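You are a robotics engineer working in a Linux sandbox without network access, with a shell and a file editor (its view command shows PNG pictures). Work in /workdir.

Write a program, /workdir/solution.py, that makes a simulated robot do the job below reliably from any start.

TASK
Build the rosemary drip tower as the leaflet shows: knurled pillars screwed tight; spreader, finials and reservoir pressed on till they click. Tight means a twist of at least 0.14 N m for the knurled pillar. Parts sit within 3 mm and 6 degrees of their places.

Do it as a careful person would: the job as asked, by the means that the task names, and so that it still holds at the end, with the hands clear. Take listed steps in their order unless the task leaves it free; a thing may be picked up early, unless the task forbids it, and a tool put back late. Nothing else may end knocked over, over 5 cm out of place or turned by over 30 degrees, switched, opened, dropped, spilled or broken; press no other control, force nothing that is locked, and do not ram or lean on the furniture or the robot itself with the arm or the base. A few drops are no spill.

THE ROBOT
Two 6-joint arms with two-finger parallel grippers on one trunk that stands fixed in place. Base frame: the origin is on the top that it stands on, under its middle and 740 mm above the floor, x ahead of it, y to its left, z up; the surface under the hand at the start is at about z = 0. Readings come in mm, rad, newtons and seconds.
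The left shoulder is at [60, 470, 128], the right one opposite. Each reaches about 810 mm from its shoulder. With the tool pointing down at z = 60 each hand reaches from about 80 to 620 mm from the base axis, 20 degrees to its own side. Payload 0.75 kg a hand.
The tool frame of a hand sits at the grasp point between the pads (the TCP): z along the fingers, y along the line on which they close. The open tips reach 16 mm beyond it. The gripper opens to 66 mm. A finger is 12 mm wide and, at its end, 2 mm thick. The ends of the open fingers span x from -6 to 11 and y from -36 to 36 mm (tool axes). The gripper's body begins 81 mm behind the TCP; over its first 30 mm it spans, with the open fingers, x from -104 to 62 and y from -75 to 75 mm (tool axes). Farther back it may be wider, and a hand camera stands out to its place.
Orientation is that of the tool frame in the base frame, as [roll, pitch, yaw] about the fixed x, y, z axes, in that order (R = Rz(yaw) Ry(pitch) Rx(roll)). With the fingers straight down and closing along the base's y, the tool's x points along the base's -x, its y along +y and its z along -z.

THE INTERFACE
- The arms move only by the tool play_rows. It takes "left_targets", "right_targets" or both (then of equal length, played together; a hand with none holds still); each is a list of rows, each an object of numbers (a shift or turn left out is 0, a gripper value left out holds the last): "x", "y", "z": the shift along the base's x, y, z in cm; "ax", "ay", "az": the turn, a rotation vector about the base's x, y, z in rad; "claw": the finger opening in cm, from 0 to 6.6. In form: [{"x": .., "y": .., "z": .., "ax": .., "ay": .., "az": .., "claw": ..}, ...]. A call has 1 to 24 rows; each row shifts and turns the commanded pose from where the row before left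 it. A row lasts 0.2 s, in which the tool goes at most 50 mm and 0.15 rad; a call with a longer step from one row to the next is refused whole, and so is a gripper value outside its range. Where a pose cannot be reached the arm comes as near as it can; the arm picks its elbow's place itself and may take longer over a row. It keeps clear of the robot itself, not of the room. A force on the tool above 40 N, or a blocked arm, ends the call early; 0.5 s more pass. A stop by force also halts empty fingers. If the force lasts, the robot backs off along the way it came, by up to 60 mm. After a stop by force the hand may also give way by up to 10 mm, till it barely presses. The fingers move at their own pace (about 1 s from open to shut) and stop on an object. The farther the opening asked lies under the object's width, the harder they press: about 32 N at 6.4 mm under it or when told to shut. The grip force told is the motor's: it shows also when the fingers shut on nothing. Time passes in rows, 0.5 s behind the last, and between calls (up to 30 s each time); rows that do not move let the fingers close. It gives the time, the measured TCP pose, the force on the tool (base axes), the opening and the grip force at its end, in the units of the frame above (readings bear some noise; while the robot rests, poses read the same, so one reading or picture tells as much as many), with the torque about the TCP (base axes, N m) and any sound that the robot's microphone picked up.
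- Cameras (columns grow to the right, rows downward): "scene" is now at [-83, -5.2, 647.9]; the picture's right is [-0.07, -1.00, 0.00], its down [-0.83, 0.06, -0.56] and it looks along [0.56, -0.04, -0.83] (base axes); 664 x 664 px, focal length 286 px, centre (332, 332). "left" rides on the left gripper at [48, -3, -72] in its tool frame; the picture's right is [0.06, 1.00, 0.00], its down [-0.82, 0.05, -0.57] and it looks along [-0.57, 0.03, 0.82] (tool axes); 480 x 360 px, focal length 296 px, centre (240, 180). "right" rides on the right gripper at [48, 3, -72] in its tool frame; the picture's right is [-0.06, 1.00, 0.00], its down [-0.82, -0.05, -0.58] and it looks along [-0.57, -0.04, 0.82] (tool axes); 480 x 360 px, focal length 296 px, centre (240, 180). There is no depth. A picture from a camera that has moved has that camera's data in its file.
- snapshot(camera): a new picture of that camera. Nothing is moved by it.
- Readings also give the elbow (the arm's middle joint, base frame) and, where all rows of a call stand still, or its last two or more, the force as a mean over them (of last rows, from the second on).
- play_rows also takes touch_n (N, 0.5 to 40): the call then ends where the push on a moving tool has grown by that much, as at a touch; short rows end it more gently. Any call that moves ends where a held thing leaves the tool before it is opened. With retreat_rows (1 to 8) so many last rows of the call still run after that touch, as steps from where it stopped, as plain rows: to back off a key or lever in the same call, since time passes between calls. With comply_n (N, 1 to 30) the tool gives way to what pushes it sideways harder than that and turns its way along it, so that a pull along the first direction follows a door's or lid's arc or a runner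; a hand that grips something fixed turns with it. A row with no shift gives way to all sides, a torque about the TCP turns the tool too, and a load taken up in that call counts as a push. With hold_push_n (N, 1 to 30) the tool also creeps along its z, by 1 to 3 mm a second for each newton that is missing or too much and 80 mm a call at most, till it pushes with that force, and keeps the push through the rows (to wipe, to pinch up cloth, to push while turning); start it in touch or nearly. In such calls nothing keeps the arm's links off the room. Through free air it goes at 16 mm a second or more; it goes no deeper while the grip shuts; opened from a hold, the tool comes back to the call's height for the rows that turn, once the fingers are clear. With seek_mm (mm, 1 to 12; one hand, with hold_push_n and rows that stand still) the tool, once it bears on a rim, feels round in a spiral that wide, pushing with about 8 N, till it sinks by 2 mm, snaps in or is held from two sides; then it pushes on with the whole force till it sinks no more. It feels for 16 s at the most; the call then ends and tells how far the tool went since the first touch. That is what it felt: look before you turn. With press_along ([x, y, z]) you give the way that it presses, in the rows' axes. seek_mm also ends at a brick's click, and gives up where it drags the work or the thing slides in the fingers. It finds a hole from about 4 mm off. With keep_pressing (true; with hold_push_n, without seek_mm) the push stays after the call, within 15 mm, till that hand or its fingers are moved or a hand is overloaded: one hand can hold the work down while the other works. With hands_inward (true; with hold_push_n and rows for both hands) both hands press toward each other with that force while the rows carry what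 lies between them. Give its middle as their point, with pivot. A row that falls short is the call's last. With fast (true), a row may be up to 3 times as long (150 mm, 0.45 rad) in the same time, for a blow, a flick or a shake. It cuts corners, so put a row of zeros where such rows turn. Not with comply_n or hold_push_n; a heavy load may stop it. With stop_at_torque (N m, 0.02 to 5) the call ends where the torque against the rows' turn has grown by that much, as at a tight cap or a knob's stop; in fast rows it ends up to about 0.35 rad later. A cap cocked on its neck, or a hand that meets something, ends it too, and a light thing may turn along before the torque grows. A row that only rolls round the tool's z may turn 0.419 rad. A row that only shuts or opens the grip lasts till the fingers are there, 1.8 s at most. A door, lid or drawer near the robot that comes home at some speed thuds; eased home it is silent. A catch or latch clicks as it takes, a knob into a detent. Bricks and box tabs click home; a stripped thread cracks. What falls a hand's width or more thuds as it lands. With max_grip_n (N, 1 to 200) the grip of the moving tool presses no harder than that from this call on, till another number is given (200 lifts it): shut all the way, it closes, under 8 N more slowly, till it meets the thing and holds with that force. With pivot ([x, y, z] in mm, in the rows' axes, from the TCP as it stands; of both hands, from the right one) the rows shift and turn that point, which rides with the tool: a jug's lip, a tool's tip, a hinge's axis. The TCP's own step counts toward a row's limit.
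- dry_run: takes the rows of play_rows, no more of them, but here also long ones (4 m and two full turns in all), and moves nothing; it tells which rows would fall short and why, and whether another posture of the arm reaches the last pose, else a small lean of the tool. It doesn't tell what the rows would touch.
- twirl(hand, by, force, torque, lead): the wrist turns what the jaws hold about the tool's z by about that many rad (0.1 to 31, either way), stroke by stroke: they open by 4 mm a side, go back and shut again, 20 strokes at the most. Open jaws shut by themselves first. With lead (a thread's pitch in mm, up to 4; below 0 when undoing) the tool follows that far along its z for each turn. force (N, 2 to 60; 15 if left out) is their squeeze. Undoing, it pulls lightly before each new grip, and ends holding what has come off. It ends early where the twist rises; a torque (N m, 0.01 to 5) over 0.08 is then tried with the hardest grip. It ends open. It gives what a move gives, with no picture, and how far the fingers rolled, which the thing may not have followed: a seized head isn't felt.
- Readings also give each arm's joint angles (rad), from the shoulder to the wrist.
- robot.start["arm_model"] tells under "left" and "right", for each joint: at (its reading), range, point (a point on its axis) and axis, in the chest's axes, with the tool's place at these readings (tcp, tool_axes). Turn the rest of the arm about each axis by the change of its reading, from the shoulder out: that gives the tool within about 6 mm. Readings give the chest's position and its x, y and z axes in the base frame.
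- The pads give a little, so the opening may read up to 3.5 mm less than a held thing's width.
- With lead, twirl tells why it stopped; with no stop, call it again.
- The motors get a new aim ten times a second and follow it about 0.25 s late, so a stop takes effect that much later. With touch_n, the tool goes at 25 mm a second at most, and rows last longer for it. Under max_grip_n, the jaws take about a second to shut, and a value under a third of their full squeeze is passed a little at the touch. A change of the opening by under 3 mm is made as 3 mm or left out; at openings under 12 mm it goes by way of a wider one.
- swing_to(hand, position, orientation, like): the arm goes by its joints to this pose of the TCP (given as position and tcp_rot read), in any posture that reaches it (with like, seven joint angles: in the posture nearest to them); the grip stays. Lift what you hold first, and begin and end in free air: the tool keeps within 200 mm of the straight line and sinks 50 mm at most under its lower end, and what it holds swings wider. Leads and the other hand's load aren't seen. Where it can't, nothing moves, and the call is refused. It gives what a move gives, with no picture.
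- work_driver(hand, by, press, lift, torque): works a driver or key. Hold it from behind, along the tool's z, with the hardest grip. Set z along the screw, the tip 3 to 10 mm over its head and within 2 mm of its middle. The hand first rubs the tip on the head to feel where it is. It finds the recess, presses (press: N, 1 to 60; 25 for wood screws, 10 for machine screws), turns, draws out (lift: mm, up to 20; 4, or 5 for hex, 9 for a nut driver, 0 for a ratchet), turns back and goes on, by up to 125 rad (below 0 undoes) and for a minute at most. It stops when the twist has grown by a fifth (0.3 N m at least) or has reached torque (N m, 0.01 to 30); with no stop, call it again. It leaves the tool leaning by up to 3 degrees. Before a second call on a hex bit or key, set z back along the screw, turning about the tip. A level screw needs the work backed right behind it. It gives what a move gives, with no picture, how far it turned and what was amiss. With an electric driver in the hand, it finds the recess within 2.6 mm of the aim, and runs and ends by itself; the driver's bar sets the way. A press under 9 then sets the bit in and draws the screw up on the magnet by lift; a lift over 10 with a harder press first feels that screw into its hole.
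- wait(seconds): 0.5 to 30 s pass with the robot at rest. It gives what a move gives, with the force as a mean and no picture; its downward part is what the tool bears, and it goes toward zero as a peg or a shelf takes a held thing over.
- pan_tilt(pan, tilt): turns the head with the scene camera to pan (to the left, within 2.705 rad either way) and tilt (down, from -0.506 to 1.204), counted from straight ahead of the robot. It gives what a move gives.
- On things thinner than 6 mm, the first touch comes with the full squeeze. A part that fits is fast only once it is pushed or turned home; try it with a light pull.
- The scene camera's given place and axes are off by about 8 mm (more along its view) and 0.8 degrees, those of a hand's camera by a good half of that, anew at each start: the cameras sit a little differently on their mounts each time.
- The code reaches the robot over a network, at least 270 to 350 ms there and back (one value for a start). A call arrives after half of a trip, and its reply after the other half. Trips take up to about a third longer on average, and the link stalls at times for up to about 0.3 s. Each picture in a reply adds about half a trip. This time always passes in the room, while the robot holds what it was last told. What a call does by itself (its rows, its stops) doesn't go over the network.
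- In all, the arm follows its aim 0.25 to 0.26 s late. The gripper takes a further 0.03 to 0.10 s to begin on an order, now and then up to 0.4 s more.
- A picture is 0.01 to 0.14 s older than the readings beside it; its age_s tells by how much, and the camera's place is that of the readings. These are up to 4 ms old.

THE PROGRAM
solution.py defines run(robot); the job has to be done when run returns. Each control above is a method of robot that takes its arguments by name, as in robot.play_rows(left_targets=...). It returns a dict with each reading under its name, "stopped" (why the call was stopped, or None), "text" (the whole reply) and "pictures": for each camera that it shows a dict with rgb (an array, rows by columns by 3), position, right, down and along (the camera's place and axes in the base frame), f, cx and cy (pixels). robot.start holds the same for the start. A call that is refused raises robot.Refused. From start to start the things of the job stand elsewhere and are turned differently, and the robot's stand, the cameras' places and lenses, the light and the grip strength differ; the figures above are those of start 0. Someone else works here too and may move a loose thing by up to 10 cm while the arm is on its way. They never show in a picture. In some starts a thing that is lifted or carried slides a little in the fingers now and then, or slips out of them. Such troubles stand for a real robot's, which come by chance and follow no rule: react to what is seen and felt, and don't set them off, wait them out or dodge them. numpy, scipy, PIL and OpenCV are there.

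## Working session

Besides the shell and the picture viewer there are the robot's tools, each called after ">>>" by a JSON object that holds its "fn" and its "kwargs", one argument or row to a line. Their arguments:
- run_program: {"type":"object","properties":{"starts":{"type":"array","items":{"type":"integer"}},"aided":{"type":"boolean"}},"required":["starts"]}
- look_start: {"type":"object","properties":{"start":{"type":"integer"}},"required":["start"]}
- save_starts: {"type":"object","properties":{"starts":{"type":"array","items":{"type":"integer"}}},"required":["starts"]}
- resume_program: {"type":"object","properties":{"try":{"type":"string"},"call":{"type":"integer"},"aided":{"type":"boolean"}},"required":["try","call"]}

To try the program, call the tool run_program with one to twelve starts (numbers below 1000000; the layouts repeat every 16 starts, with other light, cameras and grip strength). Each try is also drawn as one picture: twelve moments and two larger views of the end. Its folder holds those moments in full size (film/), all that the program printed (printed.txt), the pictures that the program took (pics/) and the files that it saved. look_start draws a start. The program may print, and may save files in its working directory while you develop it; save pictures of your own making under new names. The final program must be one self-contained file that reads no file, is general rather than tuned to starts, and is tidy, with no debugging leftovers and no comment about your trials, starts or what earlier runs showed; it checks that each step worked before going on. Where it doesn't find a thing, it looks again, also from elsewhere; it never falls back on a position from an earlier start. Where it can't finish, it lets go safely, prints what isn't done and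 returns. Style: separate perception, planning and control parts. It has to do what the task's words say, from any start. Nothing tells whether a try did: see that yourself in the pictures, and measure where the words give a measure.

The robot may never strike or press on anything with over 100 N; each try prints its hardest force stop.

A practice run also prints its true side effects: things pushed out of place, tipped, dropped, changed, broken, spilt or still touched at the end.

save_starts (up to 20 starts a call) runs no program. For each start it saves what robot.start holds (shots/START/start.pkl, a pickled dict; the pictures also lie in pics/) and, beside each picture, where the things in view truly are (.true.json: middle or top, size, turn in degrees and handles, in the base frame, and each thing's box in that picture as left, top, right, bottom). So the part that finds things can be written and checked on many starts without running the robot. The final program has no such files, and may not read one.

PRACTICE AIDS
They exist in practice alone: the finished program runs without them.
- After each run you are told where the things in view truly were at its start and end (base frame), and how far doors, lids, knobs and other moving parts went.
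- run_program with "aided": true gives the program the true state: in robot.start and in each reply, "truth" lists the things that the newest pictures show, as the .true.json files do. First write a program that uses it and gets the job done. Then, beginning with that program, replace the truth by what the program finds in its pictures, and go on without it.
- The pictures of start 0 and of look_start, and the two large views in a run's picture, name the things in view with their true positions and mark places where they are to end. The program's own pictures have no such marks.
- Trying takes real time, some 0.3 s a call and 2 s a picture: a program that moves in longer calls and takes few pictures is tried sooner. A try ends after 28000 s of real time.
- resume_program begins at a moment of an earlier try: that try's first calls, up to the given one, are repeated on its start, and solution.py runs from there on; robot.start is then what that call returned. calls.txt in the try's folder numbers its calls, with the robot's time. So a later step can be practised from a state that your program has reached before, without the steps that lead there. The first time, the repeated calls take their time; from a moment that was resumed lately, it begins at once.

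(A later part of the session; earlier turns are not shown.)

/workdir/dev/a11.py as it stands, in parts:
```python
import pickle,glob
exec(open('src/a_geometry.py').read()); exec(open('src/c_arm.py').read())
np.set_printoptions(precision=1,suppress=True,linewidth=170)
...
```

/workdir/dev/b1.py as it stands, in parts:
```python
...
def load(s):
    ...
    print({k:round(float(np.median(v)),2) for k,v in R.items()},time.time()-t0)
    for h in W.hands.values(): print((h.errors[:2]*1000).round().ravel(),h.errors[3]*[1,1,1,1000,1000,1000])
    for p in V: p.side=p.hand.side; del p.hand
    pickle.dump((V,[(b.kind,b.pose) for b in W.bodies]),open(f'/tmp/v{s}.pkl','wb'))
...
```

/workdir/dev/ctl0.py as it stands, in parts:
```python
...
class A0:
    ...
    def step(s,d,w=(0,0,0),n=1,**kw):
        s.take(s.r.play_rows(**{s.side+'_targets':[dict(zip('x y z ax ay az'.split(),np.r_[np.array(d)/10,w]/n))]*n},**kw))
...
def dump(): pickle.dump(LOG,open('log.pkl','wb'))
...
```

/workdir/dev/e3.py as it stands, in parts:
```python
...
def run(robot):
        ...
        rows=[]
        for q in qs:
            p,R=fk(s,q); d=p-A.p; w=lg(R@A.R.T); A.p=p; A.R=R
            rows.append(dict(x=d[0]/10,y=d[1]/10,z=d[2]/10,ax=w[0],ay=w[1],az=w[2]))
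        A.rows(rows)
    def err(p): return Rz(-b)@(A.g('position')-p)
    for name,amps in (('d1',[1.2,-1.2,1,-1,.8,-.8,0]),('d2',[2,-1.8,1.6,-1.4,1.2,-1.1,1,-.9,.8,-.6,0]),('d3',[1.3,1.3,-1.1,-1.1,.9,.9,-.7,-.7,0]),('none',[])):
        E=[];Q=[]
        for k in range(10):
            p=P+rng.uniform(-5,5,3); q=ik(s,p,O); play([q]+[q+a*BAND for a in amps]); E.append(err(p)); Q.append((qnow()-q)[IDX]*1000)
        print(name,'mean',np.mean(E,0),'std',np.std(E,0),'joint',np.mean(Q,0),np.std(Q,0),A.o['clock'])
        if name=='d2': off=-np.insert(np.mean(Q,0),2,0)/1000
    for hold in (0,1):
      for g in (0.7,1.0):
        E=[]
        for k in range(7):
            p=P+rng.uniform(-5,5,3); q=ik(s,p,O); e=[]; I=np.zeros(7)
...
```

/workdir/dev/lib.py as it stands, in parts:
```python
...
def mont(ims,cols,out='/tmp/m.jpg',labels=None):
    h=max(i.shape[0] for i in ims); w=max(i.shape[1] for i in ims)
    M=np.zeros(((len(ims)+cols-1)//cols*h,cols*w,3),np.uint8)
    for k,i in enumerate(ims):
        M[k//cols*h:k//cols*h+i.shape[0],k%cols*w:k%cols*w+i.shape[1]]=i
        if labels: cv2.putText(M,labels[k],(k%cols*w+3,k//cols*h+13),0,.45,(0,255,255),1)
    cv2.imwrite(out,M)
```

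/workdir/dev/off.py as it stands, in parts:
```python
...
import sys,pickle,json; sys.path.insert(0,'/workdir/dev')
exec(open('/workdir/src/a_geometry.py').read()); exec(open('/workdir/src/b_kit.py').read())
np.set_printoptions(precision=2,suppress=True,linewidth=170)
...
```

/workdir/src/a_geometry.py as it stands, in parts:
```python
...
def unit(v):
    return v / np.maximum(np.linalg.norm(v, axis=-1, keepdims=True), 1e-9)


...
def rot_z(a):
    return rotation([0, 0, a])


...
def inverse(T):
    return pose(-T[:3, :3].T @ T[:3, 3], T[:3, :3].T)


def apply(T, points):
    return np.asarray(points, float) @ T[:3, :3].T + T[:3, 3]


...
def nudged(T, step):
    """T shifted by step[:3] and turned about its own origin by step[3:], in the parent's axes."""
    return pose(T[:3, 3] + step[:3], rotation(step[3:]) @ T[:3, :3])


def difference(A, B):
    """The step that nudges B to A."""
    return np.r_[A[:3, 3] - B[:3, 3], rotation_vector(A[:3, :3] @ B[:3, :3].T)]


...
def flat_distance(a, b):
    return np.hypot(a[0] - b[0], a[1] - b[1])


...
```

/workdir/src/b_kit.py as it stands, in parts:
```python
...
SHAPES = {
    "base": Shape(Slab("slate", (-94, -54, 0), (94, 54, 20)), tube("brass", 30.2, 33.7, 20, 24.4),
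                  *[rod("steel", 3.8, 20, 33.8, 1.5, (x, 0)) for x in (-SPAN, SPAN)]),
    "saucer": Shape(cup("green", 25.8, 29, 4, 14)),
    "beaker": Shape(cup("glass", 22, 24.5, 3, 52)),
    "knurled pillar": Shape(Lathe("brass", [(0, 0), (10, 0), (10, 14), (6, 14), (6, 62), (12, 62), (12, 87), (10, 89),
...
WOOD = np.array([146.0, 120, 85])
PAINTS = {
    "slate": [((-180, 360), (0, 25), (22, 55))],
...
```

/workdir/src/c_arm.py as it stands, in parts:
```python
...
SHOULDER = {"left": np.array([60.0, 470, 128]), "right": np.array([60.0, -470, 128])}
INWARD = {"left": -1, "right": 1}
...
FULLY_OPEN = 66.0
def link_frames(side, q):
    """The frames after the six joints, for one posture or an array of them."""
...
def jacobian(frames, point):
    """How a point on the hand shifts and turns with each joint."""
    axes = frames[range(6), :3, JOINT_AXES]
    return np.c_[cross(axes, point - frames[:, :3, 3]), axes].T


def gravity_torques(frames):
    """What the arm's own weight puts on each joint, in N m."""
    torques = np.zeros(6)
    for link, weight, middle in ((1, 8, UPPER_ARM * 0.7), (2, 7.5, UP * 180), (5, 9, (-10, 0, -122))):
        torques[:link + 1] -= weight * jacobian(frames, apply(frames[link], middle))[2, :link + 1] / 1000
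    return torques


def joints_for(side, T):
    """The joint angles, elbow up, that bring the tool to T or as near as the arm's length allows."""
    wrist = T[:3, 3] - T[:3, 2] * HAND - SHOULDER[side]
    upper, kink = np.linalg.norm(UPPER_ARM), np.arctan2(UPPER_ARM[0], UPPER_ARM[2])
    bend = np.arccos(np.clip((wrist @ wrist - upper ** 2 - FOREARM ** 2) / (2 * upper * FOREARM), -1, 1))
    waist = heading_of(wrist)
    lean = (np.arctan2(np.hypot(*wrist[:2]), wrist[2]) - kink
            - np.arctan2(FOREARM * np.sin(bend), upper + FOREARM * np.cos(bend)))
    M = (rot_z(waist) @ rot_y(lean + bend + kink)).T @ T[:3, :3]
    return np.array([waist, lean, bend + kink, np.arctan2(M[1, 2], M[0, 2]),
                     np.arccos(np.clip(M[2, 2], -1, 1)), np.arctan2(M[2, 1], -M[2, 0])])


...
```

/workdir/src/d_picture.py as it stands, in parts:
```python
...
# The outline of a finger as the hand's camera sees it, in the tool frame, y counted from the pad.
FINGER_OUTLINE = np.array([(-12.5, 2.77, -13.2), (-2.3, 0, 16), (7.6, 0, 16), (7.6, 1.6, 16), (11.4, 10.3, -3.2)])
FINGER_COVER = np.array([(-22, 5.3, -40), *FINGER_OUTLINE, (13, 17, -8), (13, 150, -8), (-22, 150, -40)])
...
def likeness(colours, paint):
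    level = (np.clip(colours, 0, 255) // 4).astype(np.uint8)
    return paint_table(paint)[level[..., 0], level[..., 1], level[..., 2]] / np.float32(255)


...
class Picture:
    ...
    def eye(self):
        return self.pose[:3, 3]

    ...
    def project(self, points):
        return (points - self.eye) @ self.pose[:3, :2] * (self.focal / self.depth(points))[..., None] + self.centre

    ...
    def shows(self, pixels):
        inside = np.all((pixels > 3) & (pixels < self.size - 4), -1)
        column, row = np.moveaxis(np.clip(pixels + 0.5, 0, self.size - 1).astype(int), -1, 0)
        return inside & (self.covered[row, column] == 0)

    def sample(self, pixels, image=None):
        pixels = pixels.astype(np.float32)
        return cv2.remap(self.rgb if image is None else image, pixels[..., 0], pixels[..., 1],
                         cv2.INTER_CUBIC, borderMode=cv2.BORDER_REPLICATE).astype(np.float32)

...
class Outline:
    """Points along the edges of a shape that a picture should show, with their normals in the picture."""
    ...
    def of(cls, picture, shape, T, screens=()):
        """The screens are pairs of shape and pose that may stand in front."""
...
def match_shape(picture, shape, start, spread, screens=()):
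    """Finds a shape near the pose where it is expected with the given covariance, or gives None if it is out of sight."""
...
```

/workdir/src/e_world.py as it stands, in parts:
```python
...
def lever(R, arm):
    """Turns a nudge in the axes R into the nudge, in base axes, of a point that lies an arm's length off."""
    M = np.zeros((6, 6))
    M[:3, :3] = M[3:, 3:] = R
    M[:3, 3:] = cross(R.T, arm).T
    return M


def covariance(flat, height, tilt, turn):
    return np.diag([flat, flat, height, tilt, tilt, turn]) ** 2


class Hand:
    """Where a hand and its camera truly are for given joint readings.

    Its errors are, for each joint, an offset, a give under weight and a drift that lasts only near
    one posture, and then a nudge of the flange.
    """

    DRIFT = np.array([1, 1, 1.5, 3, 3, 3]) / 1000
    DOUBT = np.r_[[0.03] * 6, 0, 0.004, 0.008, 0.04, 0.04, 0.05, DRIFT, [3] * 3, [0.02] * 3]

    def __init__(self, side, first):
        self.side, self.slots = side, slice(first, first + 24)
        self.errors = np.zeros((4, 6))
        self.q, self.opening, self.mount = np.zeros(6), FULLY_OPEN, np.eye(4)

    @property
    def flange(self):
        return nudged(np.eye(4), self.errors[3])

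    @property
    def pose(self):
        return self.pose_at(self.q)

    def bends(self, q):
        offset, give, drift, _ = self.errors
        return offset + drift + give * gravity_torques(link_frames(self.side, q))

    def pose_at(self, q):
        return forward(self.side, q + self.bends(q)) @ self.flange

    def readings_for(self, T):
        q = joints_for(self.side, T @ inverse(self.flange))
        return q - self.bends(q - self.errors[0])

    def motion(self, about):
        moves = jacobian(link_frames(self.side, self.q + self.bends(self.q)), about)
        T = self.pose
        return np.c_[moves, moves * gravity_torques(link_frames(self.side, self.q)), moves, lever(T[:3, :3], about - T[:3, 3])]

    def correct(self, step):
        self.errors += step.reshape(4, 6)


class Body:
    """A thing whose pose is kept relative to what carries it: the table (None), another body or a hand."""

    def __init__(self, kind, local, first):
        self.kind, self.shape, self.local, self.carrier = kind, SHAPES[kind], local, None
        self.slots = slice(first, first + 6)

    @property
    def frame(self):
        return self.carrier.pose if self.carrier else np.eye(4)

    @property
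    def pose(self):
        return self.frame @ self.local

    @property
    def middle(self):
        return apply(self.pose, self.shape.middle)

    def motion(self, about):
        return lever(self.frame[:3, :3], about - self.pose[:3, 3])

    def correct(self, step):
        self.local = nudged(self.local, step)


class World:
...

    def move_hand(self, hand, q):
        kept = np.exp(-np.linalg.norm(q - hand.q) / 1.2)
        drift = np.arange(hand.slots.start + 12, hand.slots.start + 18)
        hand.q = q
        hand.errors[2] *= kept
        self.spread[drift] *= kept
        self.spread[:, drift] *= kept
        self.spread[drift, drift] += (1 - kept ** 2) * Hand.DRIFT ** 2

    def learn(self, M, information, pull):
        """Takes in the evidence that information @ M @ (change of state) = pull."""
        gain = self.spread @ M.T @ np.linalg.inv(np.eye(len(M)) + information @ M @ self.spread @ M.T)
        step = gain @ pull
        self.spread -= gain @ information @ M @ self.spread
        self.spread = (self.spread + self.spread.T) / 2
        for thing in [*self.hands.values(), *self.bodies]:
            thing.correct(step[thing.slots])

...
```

View /tmp/m.jpg

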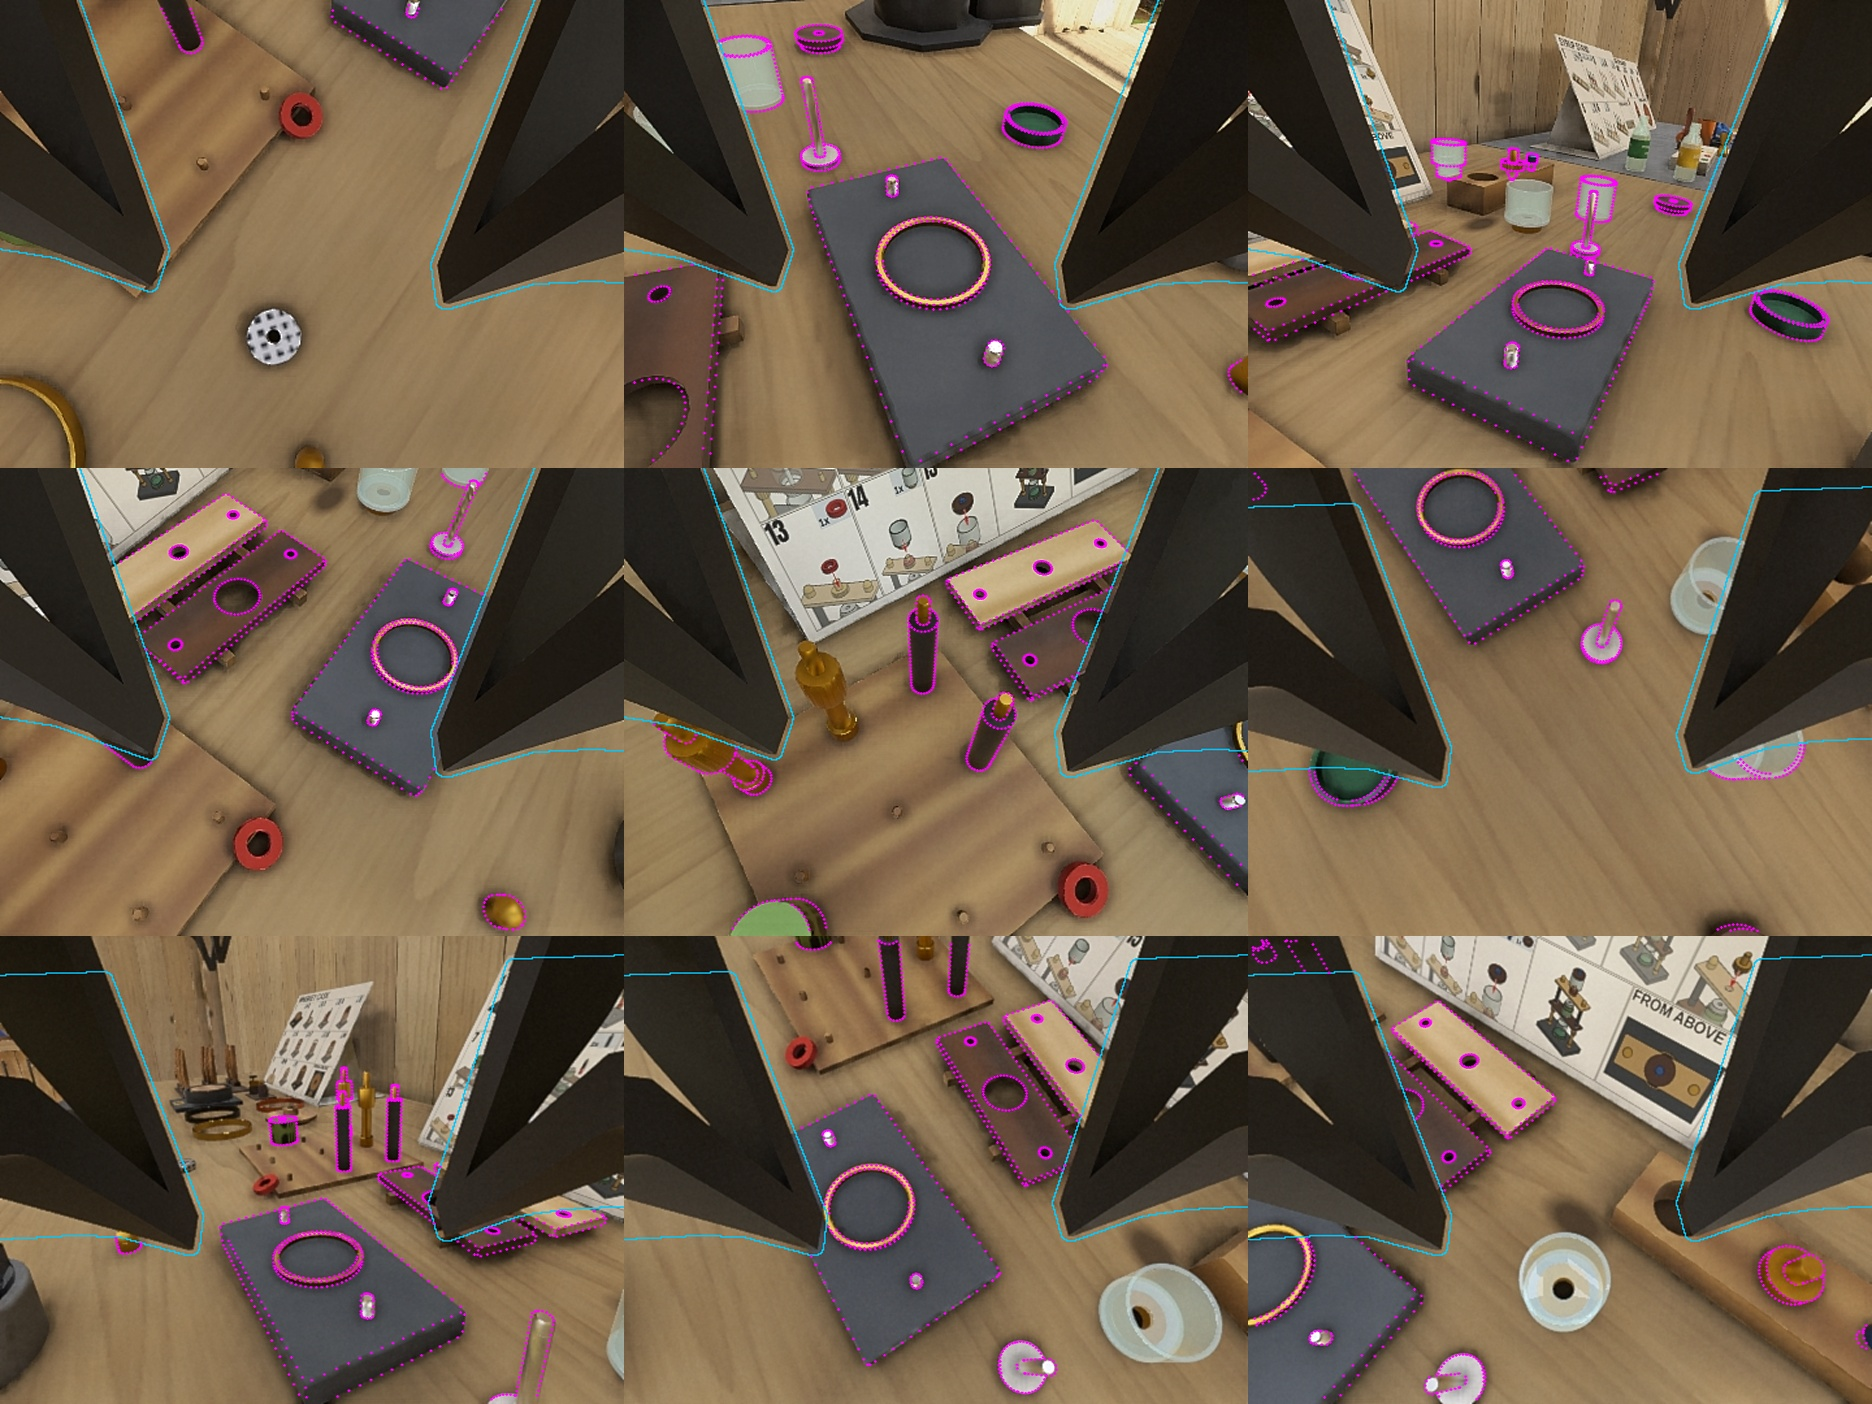

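```bash
cd /workdir; sed -i 's/^FINGER_COVER = .*/FINGER_COVER = np.array([(-29, 7.2, -60), *FINGER_OUTLINE, (13, 19, -11), (13, 150, -11), (-29, 150, -60)])/' src/d_picture.py
(python3 dev/b1.py 0 1 2 4 5 7 > /tmp/o1 &  python3 dev/b1.py 9 10 11 12 14 15 > /tmp/o2; wait); cat /tmp/o1 /tmp/o2 | grep -v "^{" | sed 's/array//g' | cut -c1-150
cat > dev/b2.py <<'E'
from lib import *
S={}
for f in glob.glob('/tmp/v*.pkl'):
    V,B=pickle.load(open(f,'rb'))
    for p in V:
        for k,T in B:
            o=Outline.of(p,SHAPES[k],T,[(SHAPES[a],b) for a,b in B if b is not T])
            if o.share<.6 or np.linalg.norm(T[:3,3]-p.eye)>380: continue
            ok=~o.crease&(o.points[:,2]>(41 if k in('nozzle','stopper') else -9))
            if not ok.any(): continue
            c=p.sample(o.pixels[:,None]-np.array([2.5,4])[:,None]*o.normals[:,None])
            for pa in set(o.paints):
                if k=='base' and pa=='brass': continue
                S.setdefault(pa+':'+k,[]).append(c[ok&(o.paints==pa)].reshape(-1,3)[::3])
        g=np.random.rand(100,1,2)*[480,360]; S.setdefault('bg:',[]).append(p.sample(g)[p.shows(g)])
ims=[];lab=[]
for k in sorted(S):
    c=np.vstack(S[k]); h,s,v=cv2.cvtColor(c[:,None]/255,cv2.COLOR_RGB2HSV)[:,0].T; h=(h+60)%360-60
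    q=[3,10,50,90,97]; print(f'{k:22s}',len(c),*[np.percentile(x,q).round().astype(int) for x in(h,s*100,v*100)],'' if k=='bg:' else round(float(likeness(c,k.split(':')[0]).mean()),2))
    hm=np.median(h); hr=(hm-30,hm+30) if np.median(s)>.3 else (-60,300)
    A=[np.histogram2d(v*100,x,100,((0,101),r))[0][::-1] for x,r in((h,hr),(s*100,(0,101)))]; A=np.hstack([np.pad(np.sqrt(a/a.max()),1,constant_values=.5) for a in A])
    ims.append(cv2.resize(cv2.applyColorMap((A*255).astype('u1'),cv2.COLORMAP_INFERNO),None,fx=2,fy=2)); lab.append(k+' h%d..%d'%hr)
c=np.vstack(S['bg:']); print({p:round(float(likeness(c,p).mean()),3) for p in PAINTS})
mont(ims,4,labels=lab)
E
python3 dev/b2.py
```

```text
0 mount [(([ 46.66,  -6.01, -63.19]), ([0.09, 0.06, 0.03])), (([ 50.29,   4.66, -77.8 ]), ([0.12, 0.2 , 0.05]))] 0.6108062267303467
[0.86 0.81 0.8  0.73 0.81 0.83 0.78 0.78 0.73 0.81] 1.3817338943481445
[ 16. -11.   8. -49. -10. -18.   0.   1.   1.   2.  -4.  -4.] [ 1.01  0.54 -0.54  5.22 -9.37 -6.16]
[ 12. -12.  -0. -10. -16.  11.   0.   1.   1.   6.   1.   0.] [  0.78  -0.     0.55  -8.65 -12.     6.62]
1 mount [(([ 45.46,  -8.47, -73.35]), ([0.09, 0.07, 0.08])), (([ 44.16,   3.64, -68.26]), ([0.1 , 0.06, 0.07]))] 0.6652441024780273
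[0.82 0.79 0.78 0.74 0.78 0.88 0.81 0.79 0.73 0.84] 1.3542168140411377
[ 13. -39.  29. -79. -45. -50.   0.   3.  -3.   7.  18.  -4.] [  2.51  -1.6    3.23   3.41   5.28 -19.51]
[ -7. -10.  10.  37. -24.  -7.   0.   1.   1.  14.  -8.  -5.] [ 1.46 -0.13 -1.81 -2.06 -5.   -2.05]
2 mount [(([ 45.89,  -1.47, -67.91]), ([0.06, 0.04, 0.06])), (([ 49.01,   5.59, -76.65]), ([0.09, 0.09, 0.11]))] 0.6018593311309814
[0.83 0.74 0.76 0.73 0.79 0.8  0.77 0.72 0.72 0.79] 1.3001055717468262
[ -5.  11. -13.  43.  15.  -6.   0.  -0.   3. -23.  -7.  -2.] [ 0.34  1.05 -2.78  6.38  5.18 -0.77]
[  6.  20. -46. -34.  17.  -8.   0.  -1.   9. -12. -21.  -1.] [ 0.25 -0.35 -1.58  2.18  3.61 -4.16]
4 mount [(([ 43.87,   2.8 , -72.65]), ([2.93, 1.95, 7.26])), (([ 42.96,  -1.03, -67.87]), ([0.09, 0.09, 0.07]))] 0.6671385765075684
[0.79 0.77 0.74 0.73 0.74 0.87 0.81 0.82 0.74 0.8 ] 1.4234318733215332
[-14. -24.  33.  -3. -50.  26.   0.   2.  -5.   3.  17.   1.] [ 2.05 -1.27  2.1   1.98 -4.9   0.66]
[ -6.  11. -14.  -0.  18.  24.   0.  -1.   2. -13. -17.  -3.] [ 0.1  -0.29 -2.65 -4.7   3.32  9.54]
5 mount [(([ 52.75,  -5.  , -68.61]), ([0.05, 0.11, 0.05])), (([ 46.14,   6.71, -78.41]), ([0.08, 0.15, 0.07]))] 0.6542360782623291
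[0.83 0.75 0.77 0.72 0.79 0.78 0.77 0.77 0.74 0.78] 1.3402855396270752
[ 28.   0.  18. -35.  36.   8.   0.  -1.  -3. -14.  -7.  -6.] [ 0.44  1.98 -2.9   8.58  3.13  6.9 ]
[ 34. -11.   7. -39. -44. -14.   0.   2.  -1. -10.   0.  -6.] [ 1.96  1.69  1.93 -1.43  9.15 -3.12]
7 mount [(([ 51.75,   0.8 , -71.64]), ([0.18, 0.14, 0.14])), (([ 48.97,  -0.35, -75.99]), ([0.07, 0.1 , 0.07]))] 0.6213178634643555
[0.73 0.71 0.78 0.74 0.79 0.86 0.79 0.84 0.74 0.84] 1.2803184986114502
[  1.   6.  -6.   0.   4. -68.   0.  -0.   1.  14.  -3.  -0.] [  0.28   0.44  -0.81   7.13  -1.95 -29.26]
[-24. -11.   8.  73.  20.  -7.   0.   0.  -1.   9. -10.  -4.] [ 0.86 -0.84 -1.15 -5.41 -6.91 -7.53]
9 mount [(([ 49.91,  -3.78, -74.66]), ([0.03, 0.15, 0.03])), (([ 45.68,   5.52, -73.88]), ([0.03, 0.11, 0.04]))] 0.6004767417907715
[0.87 0.77 0.82 0.71 0.82 0.8  0.76 0.74 0.73 0.79] 1.374260425567627
[ -5. -14.  20. -10. -31.  17.   0.   1.  -2.   5.   7.  -4.] [ 1.19 -0.79  0.71 -5.01 -0.64  7.73]
[ 38. -13.  18. -70. -36.  63.   0.   1.  -5.   4.  10.  -5.] [ 0.29  1.52  2.14  2.47 -5.12 22.73]
10 mount [(([ 46.26,  -4.31, -67.39]), ([0.1 , 0.1 , 0.08])), (([ 45.66,   5.65, -70.04]), ([0.07, 0.04, 0.09]))] 0.6360039710998535
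[0.86 0.73 0.82 0.73 0.8  0.87 0.79 0.8  0.73 0.79] 1.3178215026855469
[  5. -10.   6. -23.  -7.  61.   0.   1.   0.  11.   4.  -2.] [ 0.49 -0.04  0.36 -2.74  0.37 24.51]
[ -6.  10. -13.   3.  16.  40.   0.   0.   2.  -9.  -6.  -2.] [ 0.57 -0.83 -1.54 -0.96  6.37 17.12]
11 mount [(([ 49.55,   0.69, -71.77]), ([0.03, 0.05, 0.03])), (([ 43.52,   8.7 , -71.99]), ([0.06, 0.09, 0.08]))] 0.6313362121582031
[0.84 0.8  0.82 0.73 0.76 0.81 0.76 0.78 0.74 0.7 ] 1.3241751194000244
[-19.  -4. -11.  34. -21.  19.   0.   1.   2. -13.   2.  -3.] [ 1.18 -1.02  1.1   1.63  0.38  6.46]
[ 11.   9. -28. -27.  -2.  28.   0.   1.   5. -10.  -7.  -3.] [ 1.33  0.81 -0.45  3.51  1.36 11.48]
12 mount [(([ 46.57,  -3.16, -70.07]), ([0.05, 0.08, 0.04])), (([ 51.07,   2.57, -69.83]), ([0.6 , 0.04, 0.06]))] 0.6478073596954346
[0.84 0.74 0.78 0.74 0.75 0.76 0.74 0.77 0.71 0.65] 1.3878755569458008
[ -2.   8. -19.  23.  23. -18.   0.  -1.   2.  -2.  -6.  -3.] [-0.16  0.33 -0.67  0.24  2.27 -9.81]
[-22.  -6.  14.  49.  10. -10.   0.   0.  -2.  -1.  -2.  -3.] [ 0.47 -0.51 -1.7  -0.33 -0.54 -9.98]
14 mount [(([ 47.25,  -0.56, -68.46]), ([1.38, 1.54, 3.95])), (([ 41.53,   4.31, -64.43]), ([0.07, 0.17, 0.13]))] 0.6050219535827637
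[0.85 0.75 0.79 0.75 0.79 0.82 0.8  0.8  0.72 0.79] 1.3299188613891602
[ 12.   4.  11. -25.  13.  25.   0.  -0.  -3.   1.  -4.  -7.] [ 1.08 -0.01 -1.83 -3.09 -3.3   8.5 ]
[ 11.  -6.  -0. -18. -15.  29.   0.   0.   1.   0.   8.  -1.] [ 0.77  0.6   1.31  4.74 -0.08  9.81]
15 mount [(([ 46.14,  -6.15, -72.53]), ([0.04, 0.09, 0.06])), (([ 48.99,   8.79, -69.31]), ([1.3 , 1.12, 2.19]))] 0.5995488166809082
[0.8  0.74 0.75 0.71 0.75 0.85 0.78 0.76 0.74 0.81] 1.349597454071045
[  8.   9. -10. -14.   9.  -1.   0.  -0.   3.   0.  -6.  -3.] [ 0.91 -0.05 -1.81 -9.66 -0.48 -0.74]
[ -2.  30. -36. -37.  53. -25.   0.  -1.   5. -12. -19.   0.] [ -0.04  -1.56  -2.82  -0.29  -2.9  -10.01]
bg:                    24867 [ 23  30  35 150 223] [ 4  9 41 47 58] [20 31 55 65 79] 
black:plain pillar     1954 [14 25 31 36 40] [ 7 21 45 57 71] [12 14 19 29 40] 0.37
blue:stopper           454 [217 218 219 221 222] [44 49 57 62 64] [33 43 53 61 64] 0.99
brass:finial           693 [33 34 36 41 43] [67 71 82 90 93] [34 39 47 72 80] 0.99
brass:knurled pillar   2060 [31 32 35 41 43] [63 69 84 94 98] [33 38 46 63 77] 0.99
brass:nozzle           908 [34 35 38 44 51] [61 67 81 93 98] [41 45 57 82 87] 1.0
brass:plain pillar     676 [33 34 37 40 48] [62 73 88 96 98] [23 27 43 66 92] 0.95
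glass:beaker           1898 [ 41  49  73 131 163] [ 4  5  9 16 22] [57 60 69 78 85] 0.81
glass:chamber          1544 [ 49  69 127 171 183] [ 4  5  8 11 14] [61 65 74 85 90] 0.96
green:saucer           1859 [ 74 106 138 145 147] [28 31 38 48 57] [10 15 31 43 47] 0.8
leaf:basket            1507 [39 46 78 90 94] [38 41 48 62 74] [11 22 44 64 73] 0.76
maple:pale shelf       583 [35 36 38 40 41] [32 33 39 46 56] [42 55 75 82 85] 0.81
red:ring               647 [2 2 3 5 8] [64 67 70 76 87] [29 45 69 73 75] 0.98
slate:base             8248 [  0  30 213 231 240] [ 1  3  7 12 16] [16 21 33 36 38] 0.96
steel:base             3498 [  0   0  36 180 220] [ 0  0  6 31 38] [ 43  53  75  99 100] 0.88
steel:filter           2156 [15 27 35 48 67] [ 1  3  9 40 44] [41 49 70 82 93] 0.74
walnut:dark shelf      3430 [18 20 23 27 30] [31 34 43 58 63] [15 17 31 38 40] 0.84
walnut:lid             1029 [14 16 20 25 28] [24 27 36 49 58] [17 24 33 39 41] 0.93
{'slate': 0.151, 'brass': 0.038, 'steel': 0.08, 'mesh': 0.233, 'green': 0.003, 'glass': 0.02, 'walnut': 0.053, 'maple': 0.061, 'leaf': 0.004, 'black': 0.128, 'red': 0.001, 'blue': 0.0, 'paper': 0.061}
```

View /tmp/m.jpg

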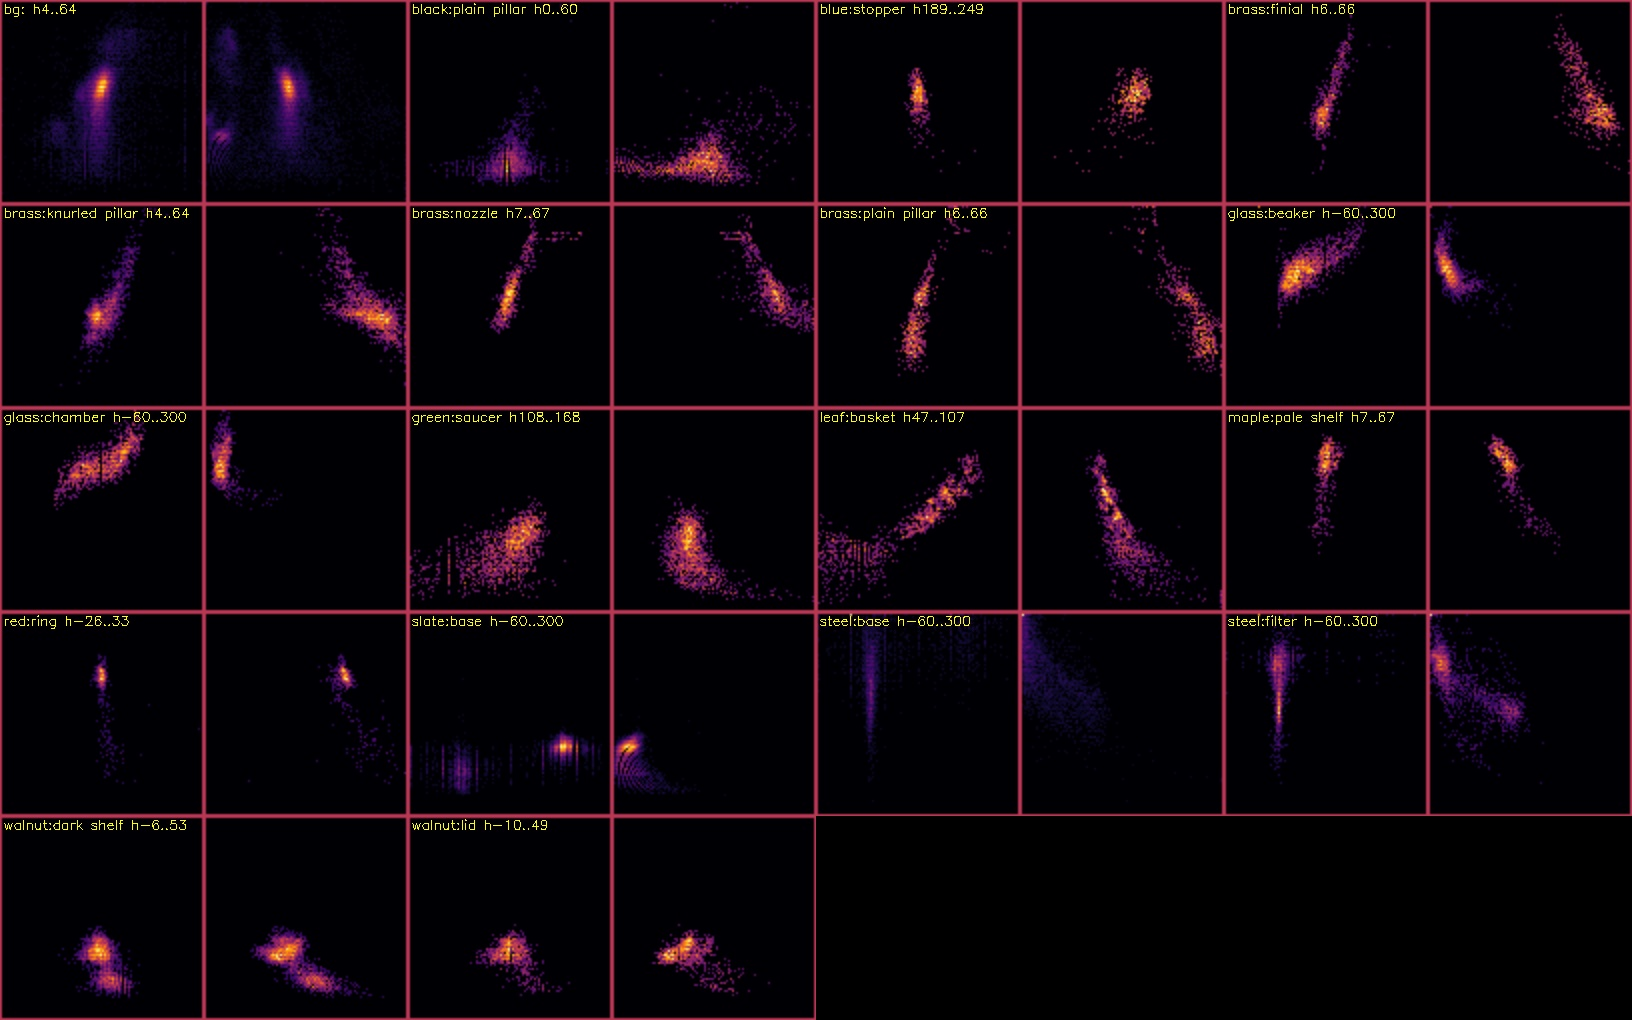

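```bash
cd /workdir; python3 - <<'E'
s=open('src/b_kit.py').read()
i=s.index('PAINTS = {')
s=s[:i]+'''ANY_HUE = (-60, 300)
PAINTS = {
    "slate": [(ANY_HUE, (0, 18), (16, 42))],
    "brass": [((32, 46), (72, 100), (25, 100)), ((40, 48), (60, 100), (60, 100)), ((44, 60), (35, 100), (82, 100))],
    "steel": [(ANY_HUE, (0, 26), (50, 100))],
    "mesh": [(ANY_HUE, (0, 26), (0, 100))],
    "green": [((125, 160), (30, 100), (5, 58)), ((85, 160), (28, 100), (5, 26))],
    "glass": [((50, 200), (3, 22), (57, 100))],
    "walnut": [((8, 24), (22, 55), (22, 42)), ((15, 28), (42, 70), (12, 26))],
    "maple": [((35, 43), (28, 48), (70, 95)), ((36, 41), (45, 56), (45, 75))],
    "leaf": [((68, 100), (36, 80), (22, 85)), ((48, 75), (42, 80), (12, 36))],
    "black": [(ANY_HUE, (0, 65), (0, 23))],
    "red": [((-6, 9), (60, 100), (22, 90))],
    "blue": [((210, 228), (40, 85), (15, 80))],
    "paper": [(ANY_HUE, (0, 20), (55, 100))],
    "beech": [((25, 35), (42, 70), (28, 72))],
}


'''
open('src/b_kit.py','w').write(s)
E
cat > dev/b3.py <<'E'
from b1 import *
OUT=[]
for s in (0,1,2,4,5,7,9,10,11,12,14,15):
    L,W,V=load(s); V0,B=pickle.load(open(f'/tmp/v{s}.pkl','rb'))
    for p,p0 in zip(V,V0):
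        p.pose=p0.pose; H=np.eye(6)*1e-6; g=np.zeros(6); n=0
        for k,T in B:
            if k in('nozzle','stopper','chamber','lid'): continue
            m=match_shape(p,SHAPES[k],T,covariance(.7,.7,.005,.005),[(SHAPES[a],b) for a,b in B if b is not T and flat_distance(b[:,3],T[:,3])<200])
            if m and m.support>.5 and m.share>.5:
                a=.3/SHAPES[k].reach; D=np.linalg.inv(np.eye(6)+m.information@covariance(.3,.3,a,a)); M=lever(np.eye(3),T[:3,3]-p.eye)
                H+=M.T@D@m.information@M; g-=M.T@D@(m.pull+m.information@difference(m.pose,T)); n+=1
        OUT.append(dict(arm=(s,p.hand.side),q=p.q,pose=p.pose,H=(H+H.T)/2,g=g,n=n,mount=p.hand.mount))
    print(s,[h.msd.max().round(1) for h in W.hands.values()])
pickle.dump(OUT,open('/tmp/poses.pkl','wb'))
E
python3 dev/b3.py | tr '\n' ' ' | sed 's/np.float64//g'; cat > dev/b4.py <<'E'
from lib import *
O=pickle.load(open('/tmp/poses.pkl','rb')); arms=sorted({o['arm'] for o in O})
G=dict(off=[.03]*6,give=[1e-6,.004,.008,.04,.04,.05],gain=[.01]*6,sign=[.003]*6,back=[.002]*6,flange=[2]*3+[.01]*3,stand=[2]*3+[.005]*3,length=[1.,1.]); sg=np.concatenate(list(G.values())); N=len(sg); mu=np.zeros(N)
dr=np.array([1,1,1.5,3,3,3.])/1000; X={a:np.zeros(N) for a in arms}; Q0=np.array([0,.1,1.5,0,1.5,0])
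for it in range(14):
    S=np.zeros(N); SD=np.zeros(6); gam=np.zeros(N); gd=np.zeros(6); HH=np.diag(1/np.concatenate(list(G.values()))**2); gg=np.zeros(N)
    for a in arms:
        E=[o for o in O if o['arm']==a]; x=X[a]; side=a[1]; H=np.zeros((N,N)); g=np.zeros(N); keep=[]; qp=E[0]['q']
        for o in E:
            q=o['q']; tau=gravity_torques(link_frames(side,q)); f=np.array([np.ones(6),tau,q-Q0-[INWARD[side],0,0,0,0,0],np.tanh(tau/.03)*[0,0,0,1,1,1],np.tanh((q-qp)/.02)]); qp=q
            F=link_frames(side,q+(f*x[:30].reshape(5,6)).sum(0)); T=F[-1]@nudged(np.eye(4),x[30:36]); c=(T@o['mount'])[:3,3]; J=jacobian(F,c)
            B=np.c_[np.hstack([J*k for k in f]),lever(T[:3,:3],c-T[:3,3]),lever(np.eye(3),c-SHOULDER[side]),np.r_[F[1,:3,2],0,0,0],np.r_[F[2,:3,2],0,0,0]]
            y=o['g']+o['H']@(difference(o['pose'],T@o['mount'])+B[:,:36]@x[:36]); D=np.linalg.inv(np.eye(6)+o['H']@(J*dr**2)@J.T)
            H+=B.T@D@o['H']@B; g+=B.T@D@y; keep.append((B,J,D,y,o['H']))
        C=np.linalg.inv(H+np.diag(1/sg**2)); X[a]=x=C@(g+mu/sg**2); S+=(x-mu)**2; gam+=1-np.diag(C)/sg**2
        K=np.linalg.inv(np.eye(N)+H*sg**2); HH+=K@H; gg+=K@g
        for B,J,D,y,Ho in keep:
            A=J.T@D@Ho; SD+=(dr**2*(J.T@D@y-A@B@x))**2; gd+=dr**2*np.diag(A@J-A@B@C@B.T@A.T)
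    if it>1: sg=np.maximum(np.sqrt(S/np.maximum(gam,1e-6)),1e-6); dr=np.maximum(np.sqrt(SD/gd),1e-5); mu=np.linalg.solve(HH,gg)
k=0
for n,v in G.items():
    sc=np.where(np.array(v)<.5,1000,1); print(n,'mean',(mu[k:k+len(v)]*sc).round(1),'sd',(sg[k:k+len(v)]*sc).round(1)); k+=len(v)
print('drift',dr*1000)
E
python3 dev/b4.py
```

```text
0 [(0.1), (0.2)] 1 [(0.1), (0.1)] 2 [(0.1), (0.1)] 4 [(0.1), (0.1)] 5 [(0.1), (0.1)] 7 [(0.2), (0.1)] 9 [(0.1), (0.1)] 10 [(0.1), (0.1)] 11 [(0.0), (0.1)] 12 [(0.1), (0.1)] 14 [(0.1), (0.1)] 15 [(0.1), (0.1)] off mean [  2.9   1.8 -11.   -8.6   2.7   4.8] sd [11.7  3.8  4.4 36.9 28.7 39.4]
give mean [  0.    0.3   1.   -5.8  -1.7 -20.3] sd [0.  0.1 0.2 0.4 1.3 0.9]
gain mean [-0.8  2.5  4.2 -5.5 -0.5 -0.7] sd [0.2 0.4 0.4 0.  0.6 0.1]
sign mean [ 0.   0.   0.   1.6 -1.3 -2.4] sd [0.  0.  0.  0.2 0.  0.1]
back mean [-0.   0.3  0.7  0.2  1.   0.6] sd [0.  0.  0.2 0.3 0.5 0. ]
flange mean [ 0.3 -0.1 -0.7  0.1 -0.8  0.6] sd [ 0.   0.1  0.   3.9  4.1 14.3]
stand mean [-0.7  0.3 -0.7  0.   0.4  0.1] sd [4.9 1.6 0.1 2.1 5.1 1.9]
length mean [-0.4 -0.5] sd [0.3 0.2]
drift [0.35 0.17 0.2  0.48 0.61 0.46]
```

```bash
cd /workdir; for v in "gain sign back" "sign back" "gain back"; do echo "== without $v"; python3 - <<E
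import sys; sys.path.insert(0,'dev')
s=open('dev/b4.py').read()
s=s.replace("; sg=np.concatenate(list(G.values())); N","\nfor k in '$v'.split(): G[k]=[1e-6]*6\nsg=np.concatenate(list(G.values())); N").replace("sg=np.maximum(np.sqrt(S/np.maximum(gam,1e-6)),1e-6)","sg=np.where(sg>2e-6,np.sqrt(S/np.maximum(gam,1e-6)),1e-6)").replace('range(14)','range(10)')
exec(s)
E
done
```

```text
== without gain sign back
off mean [ 2.9 -1.5 -3.1 -8.6  1.8  4.8] sd [11.8  3.4  4.4 37.  28.6 39.5]
give mean [  0.    0.2   0.    1.3  -1.2 -81.1] sd [ 0.   0.1  0.4  0.6  1.7 27.1]
gain mean [-0. -0.  0. -0. -0.  0.] sd [0. 0. 0. 0. 0. 0.]
sign mean [ 0.  0.  0.  0. -0. -0.] sd [0. 0. 0. 0. 0. 0.]
back mean [-0. -0.  0.  0.  0.  0.] sd [0. 0. 0. 0. 0. 0.]
flange mean [ 0.7 -0.1 -0.2  0.   0.2  0.6] sd [ 0.   0.1  0.1  4.   4.1 14. ]
stand mean [-0.5  0.3 -2.1 -0.2  0.3  0.1] sd [4.9 1.5 0.1 2.4 4.9 2. ]
length mean [1.2 0. ] sd [0.4 0.3]
drift [0.34 0.24 0.26 0.52 0.92 0.6 ]
== without sign back
off mean [ 2.9 -4.  -8.6 -8.6  2.8  4.8] sd [11.7  3.5  4.4 37.  28.6 39.5]
give mean [  0.    1.3   0.1  -3.3  -1.  -42.2] sd [0.  0.1 0.2 0.6 1.  6.6]
gain mean [-1.1 -3.9  4.4 -2.8  2.6  0.1] sd [0.4 0.3 0.4 0.2 0.7 0.1]
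sign mean [ 0.  0.  0.  0. -0. -0.] sd [0. 0. 0. 0. 0. 0.]
back mean [-0. -0.  0.  0.  0.  0.] sd [0. 0. 0. 0. 0. 0.]
flange mean [ 0.7 -0.1 -0.9  0.1  0.8  0.6] sd [ 0.   0.1  0.1  4.   4.1 14. ]
stand mean [-0.7  0.3 -1.6 -0.2  0.4  0.1] sd [4.9 1.7 0.1 2.2 5.  2. ]
length mean [-0.1 -0.5] sd [0.4 0.2]
drift [0.32 0.2  0.22 0.53 0.97 0.56]
== without gain back
off mean [nan nan nan nan nan nan] sd [0. 0. 0. 0. 0. 0.]
give mean [nan nan nan nan nan nan] sd [0. 0. 0. 0. 0. 0.]
gain mean [nan nan nan nan nan nan] sd [0. 0. 0. 0. 0. 0.]
sign mean [nan nan nan nan nan nan] sd [0. 0. 0. 0. 0. 0.]
back mean [nan nan nan nan nan nan] sd [0. 0. 0. 0. 0. 0.]
flange mean [nan nan nan nan nan nan] sd [0. 0. 0. 0. 0. 0.]
stand mean [nan nan nan nan nan nan] sd [0. 0. 0. 0. 0. 0.]
length mean [nan nan] sd [0. 0.]
drift [nan nan nan nan nan nan]<string>:17: RuntimeWarning: divide by zero encountered in divide
<string>:17: RuntimeWarning: invalid value encountered in divide
```

```bash
cd /workdir
python3 - <<'E'
s=open('src/e_world.py').read()
i=s.index('class Hand:'); j=s.index('class Body:')
s=s[:i]+'''class Hand:
    """Where a hand and its camera truly are for given joint readings.

    Its errors are the joints' offsets, their play (which lasts only near one posture),
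    a nudge of the arm's stand and a nudge of the flange.
    """

    PLAY = np.array([0.5, 0.5, 0.7, 1.3, 1.6, 2.5]) / 1000
    DOUBT = np.r_[0.013, 0.008, 0.01, 0.04, 0.035, 0.04, PLAY, 5, 3, 3, [0.005] * 3, [0.7] * 3, [0.006] * 3]

    def __init__(self, side, first):
        self.side, self.slots = side, slice(first, first + 24)
        self.q, self.opening, self.mount = np.zeros(6), FULLY_OPEN, np.eye(4)
        self.errors = np.zeros((4, 6))
        self.correct(np.zeros(24))

    def correct(self, step):
        self.errors += step.reshape(4, 6)
        self.bends = self.errors[0] + self.errors[1]
        self.stand = nudged(pose(SHOULDER[self.side]), self.errors[2]) @ pose(-SHOULDER[self.side])
        self.flange = nudged(np.eye(4), self.errors[3])
        self.pose = self.pose_at(self.q)

    def frames_at(self, q):
        return self.stand @ link_frames(self.side, q + self.bends)

    def pose_at(self, q):
        return self.frames_at(q)[..., -1, :, :] @ self.flange

    def readings_for(self, T):
        return joints_for(self.side, inverse(self.stand) @ T @ inverse(self.flange)) - self.bends

    def motion(self, about):
        moves = jacobian(self.frames_at(self.q), about)
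        return np.c_[moves, moves, lever(np.eye(3), about - SHOULDER[self.side]),
                     lever(self.pose[:3, :3], about - self.pose[:3, 3])]


'''+s[j:]
i=s.index('    def move_hand'); j=s.index('    def learn(')
s=s[:i]+'''    def move_hand(self, hand, q):
        kept = np.exp(-np.linalg.norm(q - hand.q) / 0.6)
        play = np.arange(6, 12) + hand.slots.start
        hand.q = q
        hand.errors[1] *= kept
        hand.correct(np.zeros(24))
        self.spread[play] *= kept
        self.spread[:, play] *= kept
        self.spread[play, play] += (1 - kept ** 2) * Hand.PLAY ** 2

'''+s[j:]
open('src/e_world.py','w').write(s)
s=open('src/d_picture.py').read()
s=s.replace("[(-12.5, 2.77, -13.2), (-2.3, 0, 16), (7.6, 0, 16), (7.6, 1.6, 16), (11.4, 10.3, -3.2)]","[(-11.8, 2.77, -13.2), (-1.6, 0, 16), (8.3, 0, 16), (8.3, 1.6, 16), (12.1, 10.3, -3.2)]").replace("[(-29, 7.2, -60), *FINGER_OUTLINE, (13, 19, -11), (13, 150, -11), (-29, 150, -60)]","[(-28, 7.2, -60), *FINGER_OUTLINE, (14, 19, -11), (14, 150, -11), (-28, 150, -60)]")
open('src/d_picture.py','w').write(s)
s=open('src/c_arm.py').read()
i=s.index('def gravity_torques'); j=s.index('def joints_for')
open('src/c_arm.py','w').write(s[:i]+s[j:])
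s=open('dev/b1.py').read()
s=s.replace("    for h in W.hands.values(): print((h.errors[:2]*1000).round().ravel(),h.errors[3]*[1,1,1,1000,1000,1000])\n","    pickle.dump({k:(h.errors,h.mount) for k,h in W.hands.items()},open(f'/tmp/h{s}.pkl','wb'))\n")
open('dev/b1.py','w').write(s)
E
(python3 dev/b1.py 0 1 2 4 5 7 > /tmp/o1 &  python3 dev/b1.py 9 10 11 12 14 15 > /tmp/o2; wait); grep "^{" /tmp/o2 | head -3
cat > dev/b5.py <<'E'
from lib import *
def rect(V,T,z,x0,x1,y0,y1,sc=2):
    g=np.stack(np.meshgrid(np.arange(x0,x1,1/sc),np.arange(y1,y0,-1/sc)),-1); P=apply(T,np.dstack([g,0*g[...,0]])); P[...,2]=z; A=0;Wt=1e-9
    for p in V:
        u=p.project(P); w=p.shows(u)*unit(p.eye-P)[...,2]**12; A=A+p.sample(u)*w[...,None]; Wt=Wt+w[...,None]
    im=np.ascontiguousarray((A/Wt).astype('u1')[...,::-1])
    for x in range(x0//20*20,x1,20):
        for y in range(y0//20*20,y1,20): cv2.circle(im,(int((x-x0)*sc),int((y1-y)*sc)),3 if x==y==0 else 2 if x%100==0 and y%100==0 else 1,(255,0,255),-1)
    return im
ims=[]
for s in (0,7,11):
    V,B=pickle.load(open(f'/tmp/v{s}.pkl','rb')); D={}
    for k,T in B: D.setdefault(k,T)
    ims+=[rect(V,D['plain pillar']@pose(R=rot_z(np.pi/2)),8,-220,80,-60,200),rect(V,D['nozzle'],40,-160,140,-130,130),rect(V,D['dark shelf'],12,-150,150,-90,170)]
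mont(ims,3)
E
python3 dev/b5.py
```

```text
{'knurled pillar': 0.68, 'plain pillar': 0.81, 'basket': 0.77, 'ring': 0.89, 'base': 0.77, 'dark shelf': 0.75, 'lid': 0.73, 'saucer': 0.71, 'pale shelf': 0.83, 'chamber': 0.59, 'filter': 0.52, 'beaker': 0.76, 'nozzle': 0.69, 'stopper': 0.65, 'finial': 0.76} 3.2167632579803467
{'knurled pillar': 0.7, 'basket': 0.83, 'base': 0.81, 'beaker': 0.72, 'saucer': 0.72, 'filter': 0.67, 'dark shelf': 0.75, 'pale shelf': 0.82, 'nozzle': 0.69, 'stopper': 0.66, 'chamber': 0.78, 'lid': 0.68, 'plain pillar': 0.79, 'ring': 0.9, 'finial': 0.87} 3.0048768520355225
{'basket': 0.74, 'knurled pillar': 0.63, 'finial': 0.72, 'plain pillar': 0.78, 'base': 0.79, 'saucer': 0.65, 'filter': 0.58, 'dark shelf': 0.76, 'pale shelf': 0.83, 'nozzle': 0.7, 'stopper': 0.61, 'beaker': 0.84, 'lid': 0.66, 'ring': 0.87, 'chamber': 0.76} 3.0195741653442383
```

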